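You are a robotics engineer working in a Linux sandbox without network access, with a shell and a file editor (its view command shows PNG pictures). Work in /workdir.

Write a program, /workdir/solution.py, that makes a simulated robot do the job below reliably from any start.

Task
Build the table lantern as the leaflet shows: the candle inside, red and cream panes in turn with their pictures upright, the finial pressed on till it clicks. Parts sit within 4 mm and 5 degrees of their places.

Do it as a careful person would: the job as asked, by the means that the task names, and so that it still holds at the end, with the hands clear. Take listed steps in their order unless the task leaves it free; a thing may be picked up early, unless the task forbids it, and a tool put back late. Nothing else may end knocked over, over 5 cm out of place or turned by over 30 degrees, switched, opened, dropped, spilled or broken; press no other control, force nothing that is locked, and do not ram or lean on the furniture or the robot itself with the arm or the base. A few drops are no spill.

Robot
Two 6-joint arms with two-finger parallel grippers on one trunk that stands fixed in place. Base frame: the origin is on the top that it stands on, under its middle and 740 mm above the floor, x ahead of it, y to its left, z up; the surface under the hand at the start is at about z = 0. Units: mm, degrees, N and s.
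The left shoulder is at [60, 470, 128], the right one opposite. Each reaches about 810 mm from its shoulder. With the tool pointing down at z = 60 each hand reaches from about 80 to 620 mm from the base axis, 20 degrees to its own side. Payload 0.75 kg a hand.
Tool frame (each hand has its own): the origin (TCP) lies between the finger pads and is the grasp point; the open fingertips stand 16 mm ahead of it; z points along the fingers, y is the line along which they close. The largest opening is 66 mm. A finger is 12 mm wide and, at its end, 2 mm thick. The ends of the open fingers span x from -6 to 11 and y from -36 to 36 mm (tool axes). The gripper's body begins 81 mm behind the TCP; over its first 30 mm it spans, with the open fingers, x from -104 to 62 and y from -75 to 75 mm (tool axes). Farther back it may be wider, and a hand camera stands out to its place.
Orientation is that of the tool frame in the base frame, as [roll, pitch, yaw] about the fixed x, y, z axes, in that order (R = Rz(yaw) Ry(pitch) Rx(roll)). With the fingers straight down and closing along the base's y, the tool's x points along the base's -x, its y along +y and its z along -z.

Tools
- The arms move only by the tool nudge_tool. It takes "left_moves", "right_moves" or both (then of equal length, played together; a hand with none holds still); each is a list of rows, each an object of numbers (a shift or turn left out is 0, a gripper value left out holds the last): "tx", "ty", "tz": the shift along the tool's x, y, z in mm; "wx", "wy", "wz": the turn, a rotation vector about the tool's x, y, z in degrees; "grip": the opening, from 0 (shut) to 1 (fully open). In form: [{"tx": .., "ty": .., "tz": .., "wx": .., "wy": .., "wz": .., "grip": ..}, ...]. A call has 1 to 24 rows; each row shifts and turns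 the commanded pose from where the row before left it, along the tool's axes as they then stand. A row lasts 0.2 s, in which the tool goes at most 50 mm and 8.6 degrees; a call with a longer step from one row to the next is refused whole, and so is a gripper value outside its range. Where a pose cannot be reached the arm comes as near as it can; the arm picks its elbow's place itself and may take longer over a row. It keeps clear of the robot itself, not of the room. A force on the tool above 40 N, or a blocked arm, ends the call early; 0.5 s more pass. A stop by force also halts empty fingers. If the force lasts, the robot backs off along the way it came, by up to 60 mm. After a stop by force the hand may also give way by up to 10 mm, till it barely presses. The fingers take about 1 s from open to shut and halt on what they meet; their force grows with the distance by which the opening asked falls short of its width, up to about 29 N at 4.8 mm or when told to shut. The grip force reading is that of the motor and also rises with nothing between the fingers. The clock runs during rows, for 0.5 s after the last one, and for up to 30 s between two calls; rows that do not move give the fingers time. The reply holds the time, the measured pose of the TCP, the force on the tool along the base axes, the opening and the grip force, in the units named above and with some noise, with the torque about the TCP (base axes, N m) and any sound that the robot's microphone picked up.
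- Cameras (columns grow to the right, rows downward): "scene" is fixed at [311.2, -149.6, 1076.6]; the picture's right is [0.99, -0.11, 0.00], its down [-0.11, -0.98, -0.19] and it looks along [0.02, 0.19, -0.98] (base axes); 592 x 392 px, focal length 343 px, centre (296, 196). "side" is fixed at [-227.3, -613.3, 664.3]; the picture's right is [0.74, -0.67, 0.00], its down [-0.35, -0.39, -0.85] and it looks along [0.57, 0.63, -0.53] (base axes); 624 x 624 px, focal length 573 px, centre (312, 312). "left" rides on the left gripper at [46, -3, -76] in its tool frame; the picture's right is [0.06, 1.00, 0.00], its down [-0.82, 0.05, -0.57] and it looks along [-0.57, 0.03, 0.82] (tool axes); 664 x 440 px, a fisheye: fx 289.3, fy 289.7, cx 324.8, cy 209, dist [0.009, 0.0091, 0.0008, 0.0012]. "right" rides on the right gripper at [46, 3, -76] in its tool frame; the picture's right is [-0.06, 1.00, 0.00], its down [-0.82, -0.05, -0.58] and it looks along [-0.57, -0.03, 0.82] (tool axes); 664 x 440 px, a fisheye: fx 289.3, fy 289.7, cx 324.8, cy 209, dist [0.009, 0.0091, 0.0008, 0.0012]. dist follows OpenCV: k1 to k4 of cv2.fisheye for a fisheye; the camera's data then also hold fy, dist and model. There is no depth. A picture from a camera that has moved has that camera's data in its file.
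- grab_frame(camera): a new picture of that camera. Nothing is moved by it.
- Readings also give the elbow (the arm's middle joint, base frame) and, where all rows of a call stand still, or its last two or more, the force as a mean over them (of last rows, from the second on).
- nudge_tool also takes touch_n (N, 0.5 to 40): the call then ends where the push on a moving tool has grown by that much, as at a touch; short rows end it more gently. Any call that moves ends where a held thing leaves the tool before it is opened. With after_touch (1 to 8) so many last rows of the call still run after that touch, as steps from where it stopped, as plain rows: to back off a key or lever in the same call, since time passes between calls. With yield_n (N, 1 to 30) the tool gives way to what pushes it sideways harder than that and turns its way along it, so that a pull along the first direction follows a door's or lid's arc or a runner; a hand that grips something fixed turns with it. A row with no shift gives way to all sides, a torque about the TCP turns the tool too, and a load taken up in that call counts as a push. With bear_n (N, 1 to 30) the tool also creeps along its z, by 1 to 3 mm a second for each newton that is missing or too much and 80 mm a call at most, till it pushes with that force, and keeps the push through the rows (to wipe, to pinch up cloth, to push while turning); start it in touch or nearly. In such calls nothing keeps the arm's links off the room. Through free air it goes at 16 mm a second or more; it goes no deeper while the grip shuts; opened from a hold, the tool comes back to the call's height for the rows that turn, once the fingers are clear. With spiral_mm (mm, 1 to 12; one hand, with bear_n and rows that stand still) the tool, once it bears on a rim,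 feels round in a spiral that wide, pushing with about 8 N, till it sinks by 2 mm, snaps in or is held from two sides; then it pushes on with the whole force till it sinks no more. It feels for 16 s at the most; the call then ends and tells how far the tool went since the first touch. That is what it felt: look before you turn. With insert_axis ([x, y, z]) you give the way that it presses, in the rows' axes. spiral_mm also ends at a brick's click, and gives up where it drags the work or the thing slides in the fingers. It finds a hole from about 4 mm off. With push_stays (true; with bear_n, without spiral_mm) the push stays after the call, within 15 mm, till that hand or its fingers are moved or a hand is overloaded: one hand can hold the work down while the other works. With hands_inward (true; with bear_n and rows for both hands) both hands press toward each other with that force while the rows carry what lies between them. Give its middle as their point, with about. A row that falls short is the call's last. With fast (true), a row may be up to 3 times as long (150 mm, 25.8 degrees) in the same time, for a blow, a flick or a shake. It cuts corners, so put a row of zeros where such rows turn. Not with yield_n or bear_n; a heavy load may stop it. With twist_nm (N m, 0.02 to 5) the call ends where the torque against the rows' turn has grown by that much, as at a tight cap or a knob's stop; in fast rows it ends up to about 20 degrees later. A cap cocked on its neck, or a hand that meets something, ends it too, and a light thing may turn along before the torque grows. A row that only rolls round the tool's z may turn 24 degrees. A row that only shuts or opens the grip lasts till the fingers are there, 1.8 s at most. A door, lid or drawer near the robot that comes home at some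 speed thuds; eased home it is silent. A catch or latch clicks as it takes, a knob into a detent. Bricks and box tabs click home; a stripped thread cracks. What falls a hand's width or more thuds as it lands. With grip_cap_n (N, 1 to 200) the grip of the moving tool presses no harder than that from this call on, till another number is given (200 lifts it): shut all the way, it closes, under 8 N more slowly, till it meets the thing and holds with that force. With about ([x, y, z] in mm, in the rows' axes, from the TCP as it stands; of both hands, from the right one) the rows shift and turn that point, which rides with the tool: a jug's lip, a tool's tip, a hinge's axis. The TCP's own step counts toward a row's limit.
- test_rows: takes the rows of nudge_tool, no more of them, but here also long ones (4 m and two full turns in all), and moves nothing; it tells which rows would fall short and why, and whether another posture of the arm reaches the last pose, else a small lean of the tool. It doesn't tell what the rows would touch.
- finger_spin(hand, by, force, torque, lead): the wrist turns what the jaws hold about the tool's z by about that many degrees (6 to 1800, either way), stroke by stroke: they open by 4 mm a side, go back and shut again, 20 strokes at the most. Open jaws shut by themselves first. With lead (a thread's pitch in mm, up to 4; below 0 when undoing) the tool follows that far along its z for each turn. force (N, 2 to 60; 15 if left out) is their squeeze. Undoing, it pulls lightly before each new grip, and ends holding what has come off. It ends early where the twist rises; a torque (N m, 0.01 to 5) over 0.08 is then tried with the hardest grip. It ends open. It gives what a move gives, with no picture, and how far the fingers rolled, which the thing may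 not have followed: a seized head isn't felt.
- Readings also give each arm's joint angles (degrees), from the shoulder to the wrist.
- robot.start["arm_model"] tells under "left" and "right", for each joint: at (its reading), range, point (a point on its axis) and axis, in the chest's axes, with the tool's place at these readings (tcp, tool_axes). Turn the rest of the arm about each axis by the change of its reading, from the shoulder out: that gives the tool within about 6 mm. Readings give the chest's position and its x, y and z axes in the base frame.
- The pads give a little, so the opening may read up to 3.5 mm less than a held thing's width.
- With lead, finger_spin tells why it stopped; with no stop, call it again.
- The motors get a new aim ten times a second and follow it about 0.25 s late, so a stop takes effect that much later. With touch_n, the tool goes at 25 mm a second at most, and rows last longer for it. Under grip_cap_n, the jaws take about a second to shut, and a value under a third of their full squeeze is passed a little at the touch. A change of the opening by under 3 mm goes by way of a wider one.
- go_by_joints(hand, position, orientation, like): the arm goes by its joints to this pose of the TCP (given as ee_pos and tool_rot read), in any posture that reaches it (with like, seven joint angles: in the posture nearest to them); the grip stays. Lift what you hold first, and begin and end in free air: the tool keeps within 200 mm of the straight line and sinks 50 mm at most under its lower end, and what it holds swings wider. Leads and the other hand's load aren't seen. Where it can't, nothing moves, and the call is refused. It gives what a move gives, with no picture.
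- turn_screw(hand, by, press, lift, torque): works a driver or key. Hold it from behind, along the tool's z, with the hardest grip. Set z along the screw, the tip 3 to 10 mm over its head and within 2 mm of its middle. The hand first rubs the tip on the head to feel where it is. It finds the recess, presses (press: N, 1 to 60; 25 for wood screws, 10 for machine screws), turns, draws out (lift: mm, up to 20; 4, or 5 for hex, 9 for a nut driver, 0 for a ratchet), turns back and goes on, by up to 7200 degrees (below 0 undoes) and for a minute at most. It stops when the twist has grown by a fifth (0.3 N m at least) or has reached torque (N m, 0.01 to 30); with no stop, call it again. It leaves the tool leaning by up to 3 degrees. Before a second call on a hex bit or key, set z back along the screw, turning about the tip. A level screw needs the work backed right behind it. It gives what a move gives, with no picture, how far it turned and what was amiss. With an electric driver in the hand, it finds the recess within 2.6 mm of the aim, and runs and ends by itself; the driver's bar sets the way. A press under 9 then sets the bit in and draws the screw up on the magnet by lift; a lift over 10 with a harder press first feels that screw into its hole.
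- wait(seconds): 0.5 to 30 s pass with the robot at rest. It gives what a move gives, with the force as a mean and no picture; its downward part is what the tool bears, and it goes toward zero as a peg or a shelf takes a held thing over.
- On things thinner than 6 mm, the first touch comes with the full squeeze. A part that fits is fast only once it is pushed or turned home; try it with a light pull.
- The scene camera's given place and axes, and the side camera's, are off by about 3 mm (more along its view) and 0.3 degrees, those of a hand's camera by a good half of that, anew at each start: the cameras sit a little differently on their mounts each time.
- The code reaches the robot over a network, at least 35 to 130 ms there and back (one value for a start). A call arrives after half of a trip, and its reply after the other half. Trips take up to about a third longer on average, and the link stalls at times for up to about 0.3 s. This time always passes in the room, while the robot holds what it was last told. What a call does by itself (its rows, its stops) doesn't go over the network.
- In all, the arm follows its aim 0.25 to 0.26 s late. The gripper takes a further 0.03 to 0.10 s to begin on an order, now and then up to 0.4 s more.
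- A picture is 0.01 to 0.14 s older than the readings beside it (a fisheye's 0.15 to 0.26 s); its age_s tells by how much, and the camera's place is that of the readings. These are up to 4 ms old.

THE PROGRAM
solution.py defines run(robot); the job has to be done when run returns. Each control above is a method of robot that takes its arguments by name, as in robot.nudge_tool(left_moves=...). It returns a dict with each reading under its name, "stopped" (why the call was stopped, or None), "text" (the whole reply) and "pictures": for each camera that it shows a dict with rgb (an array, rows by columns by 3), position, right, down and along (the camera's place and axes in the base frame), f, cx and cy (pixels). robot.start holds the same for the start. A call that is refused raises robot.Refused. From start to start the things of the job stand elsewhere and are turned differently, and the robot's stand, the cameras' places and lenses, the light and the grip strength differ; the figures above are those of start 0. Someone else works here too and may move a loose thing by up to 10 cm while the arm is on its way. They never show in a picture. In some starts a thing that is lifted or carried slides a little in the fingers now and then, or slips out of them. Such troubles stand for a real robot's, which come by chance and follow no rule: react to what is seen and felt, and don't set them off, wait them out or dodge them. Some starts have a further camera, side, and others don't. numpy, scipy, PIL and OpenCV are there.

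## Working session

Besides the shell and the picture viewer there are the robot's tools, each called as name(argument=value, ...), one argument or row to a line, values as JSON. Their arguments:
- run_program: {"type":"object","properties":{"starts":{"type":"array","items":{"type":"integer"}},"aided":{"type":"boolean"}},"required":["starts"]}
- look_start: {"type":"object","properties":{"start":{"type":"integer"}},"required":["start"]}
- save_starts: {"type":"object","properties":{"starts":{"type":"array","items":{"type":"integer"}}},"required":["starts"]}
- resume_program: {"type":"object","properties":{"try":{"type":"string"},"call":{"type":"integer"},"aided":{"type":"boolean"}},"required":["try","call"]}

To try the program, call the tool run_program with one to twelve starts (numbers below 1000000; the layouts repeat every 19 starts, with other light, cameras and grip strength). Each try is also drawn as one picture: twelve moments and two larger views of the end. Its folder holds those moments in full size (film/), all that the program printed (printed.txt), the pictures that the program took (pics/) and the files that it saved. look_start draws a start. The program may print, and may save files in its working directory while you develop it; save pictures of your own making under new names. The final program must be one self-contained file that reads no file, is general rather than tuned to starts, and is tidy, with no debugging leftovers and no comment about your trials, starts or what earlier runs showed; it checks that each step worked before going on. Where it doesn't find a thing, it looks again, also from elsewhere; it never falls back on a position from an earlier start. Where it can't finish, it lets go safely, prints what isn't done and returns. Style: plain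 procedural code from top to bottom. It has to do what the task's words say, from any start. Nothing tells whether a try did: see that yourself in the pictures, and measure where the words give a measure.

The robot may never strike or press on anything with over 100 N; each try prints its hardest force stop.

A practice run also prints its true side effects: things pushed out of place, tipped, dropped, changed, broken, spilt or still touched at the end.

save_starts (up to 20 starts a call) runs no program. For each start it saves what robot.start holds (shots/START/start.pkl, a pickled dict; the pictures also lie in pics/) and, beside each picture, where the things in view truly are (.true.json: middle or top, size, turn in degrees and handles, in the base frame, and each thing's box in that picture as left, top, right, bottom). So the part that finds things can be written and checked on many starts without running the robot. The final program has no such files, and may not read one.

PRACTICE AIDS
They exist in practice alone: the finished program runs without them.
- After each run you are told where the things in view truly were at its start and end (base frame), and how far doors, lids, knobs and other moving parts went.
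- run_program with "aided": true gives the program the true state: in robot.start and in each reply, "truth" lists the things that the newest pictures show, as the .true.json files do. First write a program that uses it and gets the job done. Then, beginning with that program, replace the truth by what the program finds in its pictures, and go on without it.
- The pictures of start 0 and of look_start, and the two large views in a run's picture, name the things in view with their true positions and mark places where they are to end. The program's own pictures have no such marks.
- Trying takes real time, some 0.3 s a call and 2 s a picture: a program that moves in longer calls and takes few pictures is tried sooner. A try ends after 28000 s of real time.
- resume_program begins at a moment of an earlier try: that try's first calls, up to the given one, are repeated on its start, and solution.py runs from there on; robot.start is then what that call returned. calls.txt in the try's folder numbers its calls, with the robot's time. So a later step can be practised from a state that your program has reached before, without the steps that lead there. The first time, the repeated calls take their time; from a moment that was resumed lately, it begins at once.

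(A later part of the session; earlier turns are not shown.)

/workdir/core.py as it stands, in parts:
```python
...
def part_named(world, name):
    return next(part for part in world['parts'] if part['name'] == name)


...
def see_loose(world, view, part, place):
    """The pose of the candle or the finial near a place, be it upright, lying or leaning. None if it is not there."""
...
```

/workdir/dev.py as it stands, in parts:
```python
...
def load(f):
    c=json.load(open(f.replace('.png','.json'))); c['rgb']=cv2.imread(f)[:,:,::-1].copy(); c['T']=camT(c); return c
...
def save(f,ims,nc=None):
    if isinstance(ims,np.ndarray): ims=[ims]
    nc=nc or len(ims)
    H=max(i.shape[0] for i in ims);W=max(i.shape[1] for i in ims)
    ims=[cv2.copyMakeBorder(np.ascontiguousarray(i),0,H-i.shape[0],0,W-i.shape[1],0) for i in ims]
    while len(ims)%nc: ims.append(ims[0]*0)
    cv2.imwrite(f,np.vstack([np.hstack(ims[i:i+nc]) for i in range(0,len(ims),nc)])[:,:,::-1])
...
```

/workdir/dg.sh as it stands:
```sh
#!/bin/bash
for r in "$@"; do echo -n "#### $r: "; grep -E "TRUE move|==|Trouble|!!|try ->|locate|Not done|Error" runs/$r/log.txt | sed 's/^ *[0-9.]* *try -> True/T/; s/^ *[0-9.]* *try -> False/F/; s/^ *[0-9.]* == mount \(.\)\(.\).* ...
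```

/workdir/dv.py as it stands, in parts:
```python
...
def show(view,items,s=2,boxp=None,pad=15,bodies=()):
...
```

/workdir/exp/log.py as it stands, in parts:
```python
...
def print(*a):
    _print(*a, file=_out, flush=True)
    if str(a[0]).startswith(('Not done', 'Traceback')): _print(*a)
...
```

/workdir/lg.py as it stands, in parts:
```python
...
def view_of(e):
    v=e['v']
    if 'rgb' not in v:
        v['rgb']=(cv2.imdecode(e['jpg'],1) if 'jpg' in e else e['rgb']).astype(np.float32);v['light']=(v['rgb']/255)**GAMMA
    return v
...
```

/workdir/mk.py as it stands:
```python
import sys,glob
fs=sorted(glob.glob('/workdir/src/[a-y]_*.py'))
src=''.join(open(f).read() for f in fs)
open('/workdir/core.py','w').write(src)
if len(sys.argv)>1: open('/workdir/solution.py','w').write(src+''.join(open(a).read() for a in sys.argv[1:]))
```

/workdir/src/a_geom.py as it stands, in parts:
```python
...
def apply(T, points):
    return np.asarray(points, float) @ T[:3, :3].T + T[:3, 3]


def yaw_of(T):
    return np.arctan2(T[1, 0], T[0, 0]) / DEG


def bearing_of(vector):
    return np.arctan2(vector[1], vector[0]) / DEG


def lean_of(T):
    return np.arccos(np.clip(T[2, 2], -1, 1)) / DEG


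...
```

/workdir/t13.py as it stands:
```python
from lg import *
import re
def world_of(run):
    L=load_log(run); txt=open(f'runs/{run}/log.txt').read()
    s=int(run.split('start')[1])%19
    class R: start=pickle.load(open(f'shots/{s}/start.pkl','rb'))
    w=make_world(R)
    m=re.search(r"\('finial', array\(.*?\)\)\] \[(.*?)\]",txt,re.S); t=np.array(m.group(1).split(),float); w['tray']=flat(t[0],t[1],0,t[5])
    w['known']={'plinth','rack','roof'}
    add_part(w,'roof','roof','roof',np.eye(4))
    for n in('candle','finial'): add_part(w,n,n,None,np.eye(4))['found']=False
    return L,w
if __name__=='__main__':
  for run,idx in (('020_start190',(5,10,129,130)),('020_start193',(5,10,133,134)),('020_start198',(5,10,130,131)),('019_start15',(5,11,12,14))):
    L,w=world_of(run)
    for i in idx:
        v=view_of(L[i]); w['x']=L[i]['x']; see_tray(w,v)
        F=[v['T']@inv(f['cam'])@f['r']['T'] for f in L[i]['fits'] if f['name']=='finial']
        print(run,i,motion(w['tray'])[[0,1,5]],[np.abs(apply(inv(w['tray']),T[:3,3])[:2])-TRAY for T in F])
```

View /workdir/start0/pics/000_side.png

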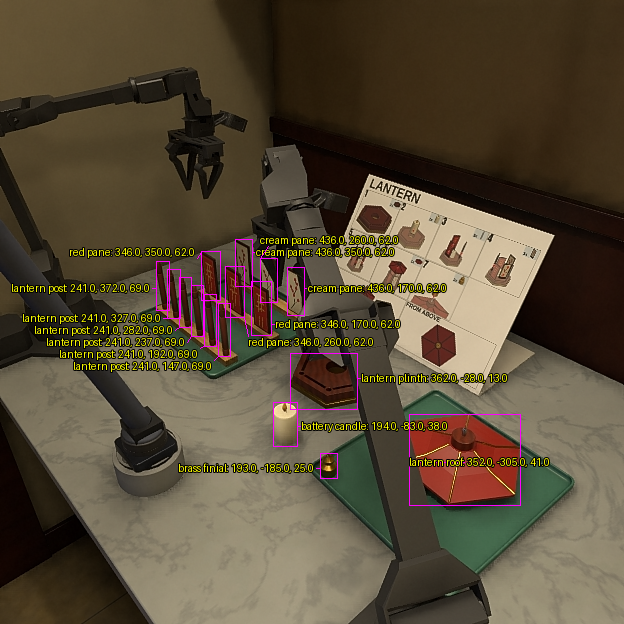

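```bash
cd /workdir; ./dg.sh $(cd runs; ls -d 020*); cat lay.py dv.py; ls runs/020_start190
```

```text
#### 020_start190: Lpl Lro Lfi Lca 104.5 TRUE move lantern plinth [362.0, -28.0, 13.0] -86.0 -> [255.0, 25.0, 13.0] -86.0 0 ca:T re:T re:T re:T cr:T cr:T cr:T po:T po:T po:T po:T po:T po:T ro:T fi:779.9 !! stopped in row 1 (right hand):the force on the tool passed its limit at 46 N (the readings are from after the stop); the commanded pose is now the measured one | None [[0.8, -0.2, 0.0], [0.2, 0.5, -0.5]] [22.4, 29.9] <the fingers did not close on the finial as they should.> fi:786.4 TRUE move brass finial [193.0, -184.0, 25.0] 65.0 -> [189.0, -182.0, 25.0] 67.0 0 <the fingers did not close on the finial as they should.> fi:807.6 TRUE move brass finial [189.0, -182.0, 25.0] 67.0 -> [189.0, -182.0, 25.0] 64.0 0 <the fingers did not close on the finial as they should.> fi:<the fingers did not close on the finial as they should.> fi:<the fingers did not close on the finial as they should.> fi:<the fingers did not close on the finial as they should.> fi:<the fingers did not close on the finial as they should.> Not done:the fingers did not close on the finial as they should 
#### 020_start191: Lpl Lro Lfi Lca 99.0 TRUE move lantern plinth [329.0, -9.0, 13.0] -79.0 -> [236.0, 11.0, 13.0] -79.0 0 ca:T re:T re:FT re:T cr:T cr:T cr:T po:T po:T po:FT po:T po:T po:T ro:T fi:T snap 861.6 TRUE move brass finial [235.0, 10.0, 207.0] 28.0 -> [235.0, 11.0, 204.0] 28.0 0 
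#### 020_start192: Lpl Lro Lfi Lca 69.3 == set_aside candle 116.3 TRUE move battery candle [132.0, 165.0, 64.0] 106.0 -> [141.0, 168.0, 38.0] 105.0 0 139.5 TRUE move lantern plinth [356.0, 37.0, 13.0] 84.0 -> [281.0, 42.0, 13.0] 84.0 0 ca:T re:FT re:FT re:FFFT cr:T cr:T cr:T po:T po:T po:T po:T po:T po:T ro:T 948.7 TRUE move lantern roof [282.0, 40.0, 163.0] -36.0 -> [281.0, 41.0, 162.0] -36.0 0 fi:994.8 TRUE move lantern roof [281.0, 41.0, 162.0] -36.0 -> [281.0, 39.0, 162.0] -36.0 0 T snap 1002.7 TRUE move lantern roof [281.0, 39.0, 162.0] -36.0 -> [281.0, 41.0, 162.0] -36.0 0 1002.7 TRUE move brass finial [281.0, 38.0, 205.0] 47.0 -> [281.0, 41.0, 204.0] 47.0 0 
#### 020_start193: Lpl Lro Lfi Lca 102.1 TRUE move lantern plinth [289.0, -9.0, 13.0] -88.0 -> [242.0, 18.0, 13.0] -86.0 0 ca:T re:T re:FT re:T cr:T cr:T cr:T po:T po:FT po:T po:FT po:T po:T ro:T fi:912.4 !! stopped in row 1 (right hand):the force on the tool passed its limit at 46 N (the readings are from after the stop); the commanded pose is now the measured one | None [[0.7, 0.0, -0.9], [-7.6, 0.6, 10.8]] [21.6, 29.8] <the fingers did not close on the finial as they should.> fi:919.2 TRUE move brass finial [119.0, -317.0, 20.0] 167.0 -> [124.0, -316.0, 20.0] 157.0 0 929.0 !! stopped in row 1 (right hand):the force on the tool passed its limit at 42 N (the readings are from after the stop); the commanded pose is now the measured one | None [[0.0, -1.3, 0.2], [-5.7, 0.6, 12.8]] [21.6, 34.6] <the fingers did not close on the finial as they should.> fi:936.5 TRUE move brass finial [124.0, -316.0, 20.0] 157.0 -> [126.0, -316.0, 20.0] 158.0 0 945.0 !! stopped in row 1 (right hand):the force on the tool passed its limit at 40 N (the readings are from after the stop); the commanded pose is now the measured one | None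 [[-0.2, -0.2, 0.3], [-0.2, 2.3, -0.4]] [21.6, 30.7] <the fingers did not close on the finial as they should.> fi:968.1 !! stopped in row 1 (right hand):the force on the tool passed its limit at 46 N (the readings are from after the stop); the commanded pose is now the measured one | None [[0.3, -0.3, 0.9], [-0.1, 0.8, 4.1]] [21.6, 41.5] <the fingers did not close on the finial as they should.> fi:<the fingers did not close on the finial as they should.> fi:<the fingers did not close on the finial as they should.> fi:1027.7 !! stopped in row 4 (right hand):the force on the tool passed its limit at 42 N (the readings are from after the stop); the commanded pose is now the measured one | None [[0.2, 0.1, 0.3], [-2.5, -1.4, 4.5]] [21.6, 42.0] <the right arm was held up (stopped in row 4 (right hand):the force on the tool passed its limit at 42 N (the readings are from after the stop); the commanded pose is now the measured one).> Not done:the right arm was held up (stopped in row 4 (right hand):the force on the tool passed its limit at 42 N (the readings are from after the stop); the commanded pose is now the measured one) raise Trouble('the %s arm was held up (%s)' % (side, world['reply']['stopped'] or 'it fell short')) <run_path>.Trouble:the right arm was held up (it fell short) 
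#### 020_start194: Lpl Lro Lfi Lca 99.6 TRUE move lantern plinth [367.0, 33.0, 13.0] -64.0 -> [293.0, 45.0, 13.0] -63.0 0 ca:T re:T re:T re:T cr:T cr:FT cr:T po:T po:T po:T po:T po:T po:T ro:T fi:T snap 849.6 TRUE move brass finial [293.0, 43.0, 207.0] 70.0 -> [293.0, 44.0, 204.0] 71.0 0 
#### 020_start195: Lpl Lro Lfi Lca 103.0 TRUE move lantern plinth [292.0, -24.0, 13.0] -98.0 -> [245.0, 23.0, 13.0] -97.0 0 ca:T 153.6 TRUE move battery candle [245.0, 23.0, 53.0] 166.0 -> [245.0, 23.0, 48.0] 164.0 0 re:T re:T re:T cr:T cr:T cr:T po:T po:T po:T po:T po:T po:T ro:T 890.6 TRUE move lantern roof [244.0, 24.0, 166.0] -37.0 -> [244.0, 24.0, 162.0] -37.0 0 fi:T snap 
#### 020_start196: Lpl Lro Lfi Lca 91.3 TRUE move lantern plinth [229.0, -12.0, 13.0] -20.0 -> [230.0, 10.0, 13.0] -21.0 0 ca:T re:T re:T re:FT cr:T cr:T cr:T po:T po:T po:T po:T po:T po:T ro:T fi:T snap 
#### 020_start197: Lpl Lro Lfi Lca 94.5 TRUE move lantern plinth [252.0, -3.0, 13.0] 174.0 -> [201.0, 10.0, 13.0] 175.0 0 ca:T re:T re:FT re:T cr:FT cr:T cr:FT po:FT po:T po:T po:FT po:T <the post 5 does not sit in its place.> po:Lpo persist(mount, world, part, 'roof' if part['kind'] == 'finial' else 'plinth', seat) locate(world, part['name']) File "solution.py", line 1434, in locate KeyError:'post 5' 
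#### 020_start198: Lpl Lro Lfi Lca 105.6 TRUE move lantern plinth [260.0, -19.0, 13.0] 1.0 -> [230.0, 19.0, 13.0] 2.0 0 ca:T re:T re:T re:T cr:T cr:T cr:T po:FT po:T po:T po:T po:T po:T ro:T 856.2 TRUE move lantern roof [231.0, 18.0, 164.0] -118.0 -> [231.0, 18.0, 162.0] -118.0 0 fi:<the finial slipped out of the fingers.> fi:Lfi 877.5 !! stopped in row 1 (right hand):the held thing left the tool; the commanded pose is now the measured one | None [[-0.2, 0.6, 0.3], [0.6, -1.1, 3.1]] [22.2, 0.0] <the right arm was held up (stopped in row 1 (right hand):the held thing left the tool; the commanded pose is now the measured one).> fi:Lfi 886.7 TRUE move brass finial [111.0, -299.0, 20.0] -130.0 -> [23.0, -338.0, 12.0] 61.0 90 <the finial cannot be found.> fi:Lfi <the left arm was held up (it fell short).> fi:<neither arm can carry the finial to its place.> fi:<neither arm can carry the finial to its place.> fi:<neither arm can carry the finial to its place.> Not done:neither arm can carry the finial to its place 
#### 020_start199: Lpl Lro Lfi Lca 93.2 TRUE move lantern plinth [272.0, -28.0, 13.0] -81.0 -> [232.0, 13.0, 13.0] -81.0 0 93.2 == set_aside finial ca:130.6 TRUE move brass finial [-28.0, -161.0, 47.0] 55.0 -> [-29.0, -161.0, 20.0] 55.0 0 T re:FT re:FFT re:T cr:FT cr:T cr:T po:T po:T po:T po:T po:T po:T ro:T 937.4 TRUE move lantern roof [232.0, 13.0, 165.0] -21.0 -> [232.0, 13.0, 162.0] -21.0 0 fi:T snap 
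#### 020_start200: Lpl Lro Lfi Lca 72.5 == set_aside finial 118.6 TRUE move brass finial [87.0, 156.0, 52.0] -130.0 -> [86.0, 155.0, 20.0] -130.0 0 149.2 TRUE move lantern plinth [385.0, 3.0, 13.0] 87.0 -> [220.0, 17.0, 13.0] 86.0 0 ca:T re:FT re:T re:T cr:T cr:T cr:T po:T po:T po:T po:T po:T po:T ro:T fi:T snap 951.0 TRUE move brass finial [220.0, 18.0, 205.0] -102.0 -> [219.0, 17.0, 204.0] -102.0 0 
#### 020_start201: Lpl Lro Lfi Lca 100.7 TRUE move lantern plinth [173.0, 41.0, 13.0] -29.0 -> [178.0, 47.0, 13.0] -27.0 0 ca:T 146.9 TRUE move battery candle [178.0, 47.0, 50.0] -90.0 -> [178.0, 47.0, 48.0] -90.0 0 re:FT re:T re:T cr:T cr:T cr:T po:T po:T po:T po:T po:T po:T ro:T fi:T snap 
from dv import *
def things(s):
    out={}
    for f in sorted(glob.glob(f'shots/{s}/pics/*.true.json')):
        for t in json.load(open(f))['things']:
            key=(t['name'],tuple(np.round(t['centre'][:2])))
            out[key]=t
    return list(out.values())
def layout(s):
    th=things(s);L={}
    for n,k in [('lantern plinth','plinth'),('lantern roof','roof'),('battery candle','candle'),('brass finial','finial')]:
        a=[t for t in th if t['name']==n]
        L[k]=flat(*a[0]['centre'][:2],a[0]['foot_top_z'][0],a[0]['yaw']) if a else None
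    red=sorted([t for t in th if t['name']=='red pane'],key=lambda t:t['centre'][1])
    if len(red)==3:
        d=np.array(red[2]['centre'])-red[0]['centre']
        L['rack']=flat(*red[1]['centre'][:2],0,np.degrees(np.arctan2(-d[0],d[1])))
    return L
if __name__=='__main__':
    for s in range(19):
        L=layout(s);st=pickle.load(open(f'shots/{s}/start.pkl','rb'))
        sl=np.array(st['arm_model']['left']['point'][1]);sr=np.array(st['arm_model']['right']['point'][1])
        f=lambda T:'(%4.0f %4.0f %2.0f %4.0f)'%(*T[:3,3],yaw_of(T)) if T is not None else 'None'
        print(s,*[k[:3]+f(L.get(k)) for k in('rack','plinth','roof','candle','finial')],'dL %.0f dR %.0f'%(norm(L['plinth'][:2,3]-sl[:2]),norm(L['plinth'][:2,3]-sr[:2])),sl,st['right_ee_pos'])
from core import *
import core,pickle,json,glob,os,time,sys
from dev import gam,grid,save,plot,poseT,JJ
from scipy.optimize import least_squares
np.set_printoptions(precision=2,suppress=True,linewidth=220)
def loadpic(f):
    c=json.load(open(f.replace('.png','.json'))); c['rgb']=cv2.imread(f)[:,:,::-1].copy(); return c
def show(view,items,s=2,boxp=None,pad=15,bodies=()):
    "items: (outline,T) pairs or point arrays"
    P=[]
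    for it in items:
        if isinstance(it,tuple):
            e=visible_edges(view,it[0],it[1],it[2] if len(it)>2 else bodies);P.append(project(view,apply(it[1],e[:,:3])))
        else: P.append(project(view,it))
    im=gam(np.clip(view['rgb'],0,255))
    if boxp is None:
        A=np.concatenate(P) if P else np.zeros((0,2))
        boxp=(0,0,im.shape[1],im.shape[0]) if len(A)==0 else (max(0,int(A[:,0].min())-pad),max(0,int(A[:,1].min())-pad),int(A[:,0].max())+pad,int(A[:,1].max())+pad)
    x0,y0,x1,y1=boxp
    im=cv2.resize(im[y0:y1,x0:x1],None,fx=s,fy=s,interpolation=cv2.INTER_CUBIC)
    for uv,col in zip(P,[(0,255,0),(0,255,255),(255,0,255),(255,255,0)]*9):
        for u,v in uv:
            if abs(u)<5000 and abs(v)<5000: cv2.circle(im,(int(((u-x0+.5)*s-.5)*8),int(((v-y0+.5)*s-.5)*8)),4,col,-1,cv2.LINE_AA,3)
    return im
def rect(view,T,a,b,ra,rb,s=5,step=10):
    A,B=np.meshgrid(np.arange(ra[0]*s,ra[1]*s)/s,np.arange(rb[0]*s,rb[1]*s)/s)
    X=apply(T,A[...,None]*np.array(a,float)+B[...,None]*np.array(b,float))
    im=np.clip(cv2.remap(view['rgb'],project(view,X).astype(np.float32),None,cv2.INTER_CUBIC),0,255)
    return grid(im,ra,rb,s,step)
calls.txt
film
film.png
log.pkl
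log.txt
pics
printed.txt
solution.py
```

```bash
cd /workdir; python3 - <<'E'
import json,glob,collections
c=collections.Counter()
for f in glob.glob('shots/*/pics/*.true.json'):
    for t in json.load(open(f))['things']:
        c[(t['name'],t.get('tilt'))]+=1
print(c)
d=json.load(open(glob.glob('shots/0/pics/*side.true.json')[0]))
print({k:v for k,v in d.items() if k!='things'})
for t in d['things']:
    if t['name'] in('red pane','lantern plinth','brass finial'): print(t)
E
cat runs/020_start199/printed.txt | head -30; head -c 1500 runs/020_start199/calls.txt
```

```text
Counter({('lantern post', 0): 1412, ('red pane', 0): 708, ('cream pane', 0): 708, ('lantern plinth', 0): 236, ('battery candle', 0): 236, ('lantern roof', 0): 236, ('brass finial', 0): 236, ('lantern post', 9): 4})
{'time_s': 0.0}
{'name': 'lantern plinth', 'centre': [362.0, -28.0, 13.0], 'size': [176.0, 152.0, 26.0], 'yaw': -86.0, 'tilt': 0, 'foot_top_z': [0.0, 26.0], 'box': [290, 353, 357, 409]}
{'name': 'red pane', 'centre': [346.0, 350.0, 62.0], 'size': [50.0, 5.0, 113.0], 'yaw': -90.0, 'tilt': 0, 'foot_top_z': [5.0, 118.0], 'box': [201, 251, 220, 300]}
{'name': 'red pane', 'centre': [346.0, 260.0, 62.0], 'size': [50.0, 5.0, 113.0], 'yaw': -90.0, 'tilt': 0, 'foot_top_z': [5.0, 118.0], 'box': [225, 266, 244, 317]}
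{'name': 'red pane', 'centre': [346.0, 170.0, 62.0], 'size': [50.0, 5.0, 113.0], 'yaw': -90.0, 'tilt': 0, 'foot_top_z': [5.0, 118.0], 'box': [251, 281, 271, 335]}
{'name': 'brass finial', 'centre': [193.0, -185.0, 25.0], 'size': [26.0, 26.0, 39.0], 'yaw': 65.0, 'tilt': 0, 'foot_top_z': [5.0, 44.0], 'box': [320, 453, 337, 478]}
1 1.4 s nudge_tool
2 2.4 s nudge_tool
3 4.0 s nudge_tool
4 4.0 s grab_frame
5 9.5 s nudge_tool
6 10.5 s wait
7 10.6 s grab_frame
8 12.5 s nudge_tool
9 13.5 s wait
10 13.6 s grab_frame
11 16.8 s nudge_tool
12 17.8 s wait
13 17.9 s grab_frame
14 23.1 s nudge_tool
15 24.1 s wait
16 24.3 s grab_frame
17 27.9 s nudge_tool
18 29.0 s wait
19 29.0 s grab_frame
20 32.0 s nudge_tool
21 35.8 s nudge_tool
22 36.8 s wait
23 36.8 s grab_frame
24 39.9 s nudge_tool
25 41.0 s wait
26 41.0 s grab_frame
27 46.0 s nudge_tool
28 47.1 s wait
29 47.1 s grab_frame
30 49.7 s nudge_tool
31 50.8 s wait
32 50.8 s grab_frame
33 53.9 s nudge_tool
34 57.5 s nudge_tool
35 58.5 s wait
36 58.6 s grab_frame
37 61.4 s nudge_tool
38 62.4 s wait
39 62.5 s grab_frame
40 64.6 s nudge_tool
41 67.2 s nudge_tool
42 68.3 s wait
43 68.3 s grab_frame
44 70.0 s nudge_tool
45 71.3 s nudge_tool
46 72.7 s nudge_tool
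47 74.0 s nudge_tool
48 75.1 s wait
49 75.1 s grab_frame
50 77.1 s nudge_tool
51 78.5 s nudge_tool
52 80.8 s nudge_tool
53 84.0 s nudge_tool
54 85.4 s nudge_tool
55 86.2 s nudge_tool
56 88.4 s nudge_tool
57 90.3 s nudge_tool
58 92.1 s nudge_tool
59 93.2 s wait
60 93.2 s grab_frame
61 95.6 s nudge_tool
62 97.4 s nudge_tool
63 98.4 s wait
64 98.5 s grab_frame
65 100.1 s nudge_tool
66 101.1 s wait
67 101.1 s grab_frame
68 102.5 s nudge_tool
69 103.8 s nudge_tool
70 105.2 s nudge_tool
71 106.5 s nudge_tool
72 108.3 s nudge_tool
73 109.6 s nudge_tool
74 110.7 s wait
75 110.7 s grab_frame
76 116.5 s nudge_tool
77 117.9
```

```bash
cd /workdir; python3 mk.py; cat > t14.py <<'E'
from t13 import *
import time
core.print=print
def test(run,idx,name,true):
    L,w=world_of(run)
    for i in idx:
        v=view_of(L[i]); w['x']=L[i]['x']
        if 'side' not in v: print('scene');continue
        t=time.time();p=part_named(w,name)
        T=see_loose(w,v,p,np.array(true,float)+(8,-6))
        print(run,i,None if T is None else (apply(T,(0,0,0.45*p['skin'][:,2].max())),round(yaw_of(T)),round(lean_of(T)), bearing_of(T[:3,2])),'%.1fs'%(time.time()-t),[ (t['centre'],t['yaw'],t['tilt']) for t in (L[i].get('truth') or []) if name in t['name']])
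        if T is not None: ims.append(show(v,[(p['outline'],T)],3,pad=25))
ims=[]
test('019_start15',(14,15,18,21),'candle',(217,-233))
test('020_start198',(133,),'finial',(23,-338))
test('020_start198',(10,130),'finial',(111,-299))
save('v/a.png',ims,4)
E
python3 t14.py
```

```text
019_start15 14 (array([ 219.4 , -237.65,   23.14]), -111, 92, np.float64(68.5979227784016)) 1.5s [([217.0, -233.0, 24.0], -21.0, 90)]
019_start15 15 (array([ 219.31, -237.9 ,   22.97]), -112, 92, np.float64(68.37100354693845)) 1.5s [([217.0, -233.0, 24.0], -21.0, 90)]
019_start15 18 (array([ 219.79, -238.08,   23.98]), -112, 92, np.float64(67.9354817865398)) 1.4s [([217.0, -233.0, 24.0], -21.0, 90)]
019_start15 21 (array([ 220.58, -236.35,   23.6 ]), -112, 91, np.float64(68.20178354475335)) 1.4s [([217.0, -233.0, 24.0], -21.0, 90)]
020_start198 133 (array([  18.95, -333.72,   11.87]), -29, 90, np.float64(-28.804463565597406)) 1.7s [([23.0, -338.0, 12.0], 61.0, 90)]
020_start198 10 (array([ 112.25, -295.15,   13.36]), 0, 0, np.float64(0.0)) 0.6s [([111.0, -299.0, 20.0], -130.0, 0)]
020_start198 130 (array([ 110.88, -296.02,   17.01]), 0, 0, np.float64(0.0)) 0.6s [([111.0, -299.0, 20.0], -130.0, 0)]
```

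View /workdir/v/a.png

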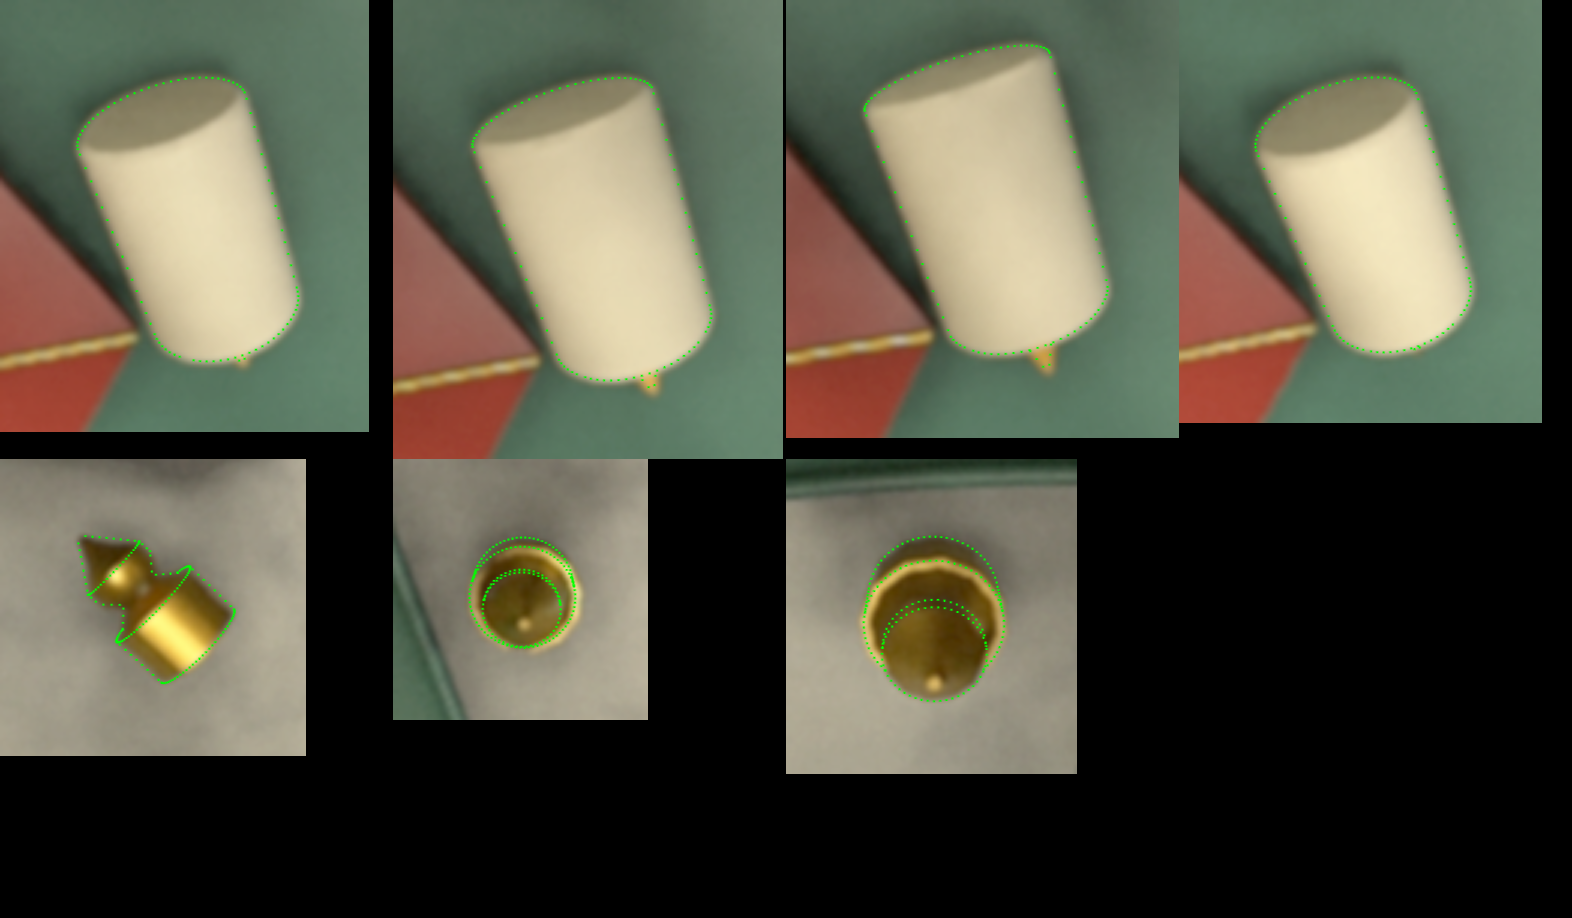

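```bash
cd /workdir; python3 - <<'E'
import json,glob,collections
for f in glob.glob('shots/*/pics/*.true.json'):
    for t in json.load(open(f))['things']:
        if t['tilt']: print(f,t)
E
```

```text
shots/106/pics/000_side.true.json {'name': 'lantern post', 'centre': [247.0, 416.0, 69.0], 'size': [13.0, 13.0, 124.0], 'yaw': -90.0, 'tilt': 9, 'foot_top_z': [7.0, 132.0], 'box': [149, 226, 156, 267]}
shots/106/pics/000_scene.true.json {'name': 'lantern post', 'centre': [247.0, 416.0, 69.0], 'size': [13.0, 13.0, 124.0], 'yaw': -90.0, 'tilt': 9, 'foot_top_z': [7.0, 132.0], 'box': [116, 149, 131, 169]}
shots/106/pics/000_right.true.json {'name': 'lantern post', 'centre': [247.0, 416.0, 69.0], 'size': [13.0, 13.0, 124.0], 'yaw': -90.0, 'tilt': 9, 'foot_top_z': [7.0, 132.0]}
shots/106/pics/000_left.true.json {'name': 'lantern post', 'centre': [247.0, 416.0, 69.0], 'size': [13.0, 13.0, 124.0], 'yaw': -90.0, 'tilt': 9, 'foot_top_z': [7.0, 132.0], 'box': [389, 35, 415, 62]}
```

```bash
cd /workdir; python3 - <<'E'
import cv2,pickle,numpy as np
a=cv2.imread('shots/106/pics/000_side.png');b=cv2.imread('shots/106/pics/000_left.png')
a=cv2.resize(a[120:340,80:340],None,fx=3,fy=3,interpolation=cv2.INTER_CUBIC)
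b=cv2.resize(b,None,fx=1.5,fy=1.5)
im=np.hstack([a,b]);im=(255*(im/255)**0.7).astype('uint8')
cv2.imwrite('v/a.png',im)
s=pickle.load(open('shots/106/start.pkl','rb'));print(s['left_ee_pos'],s['left_elbow'],s['right_ee_pos'])
E
```

```text
[299.7, 363.0, 247.9] [29.0, 484.0, 432.0] [395.7, -469.8, 203.3]
```

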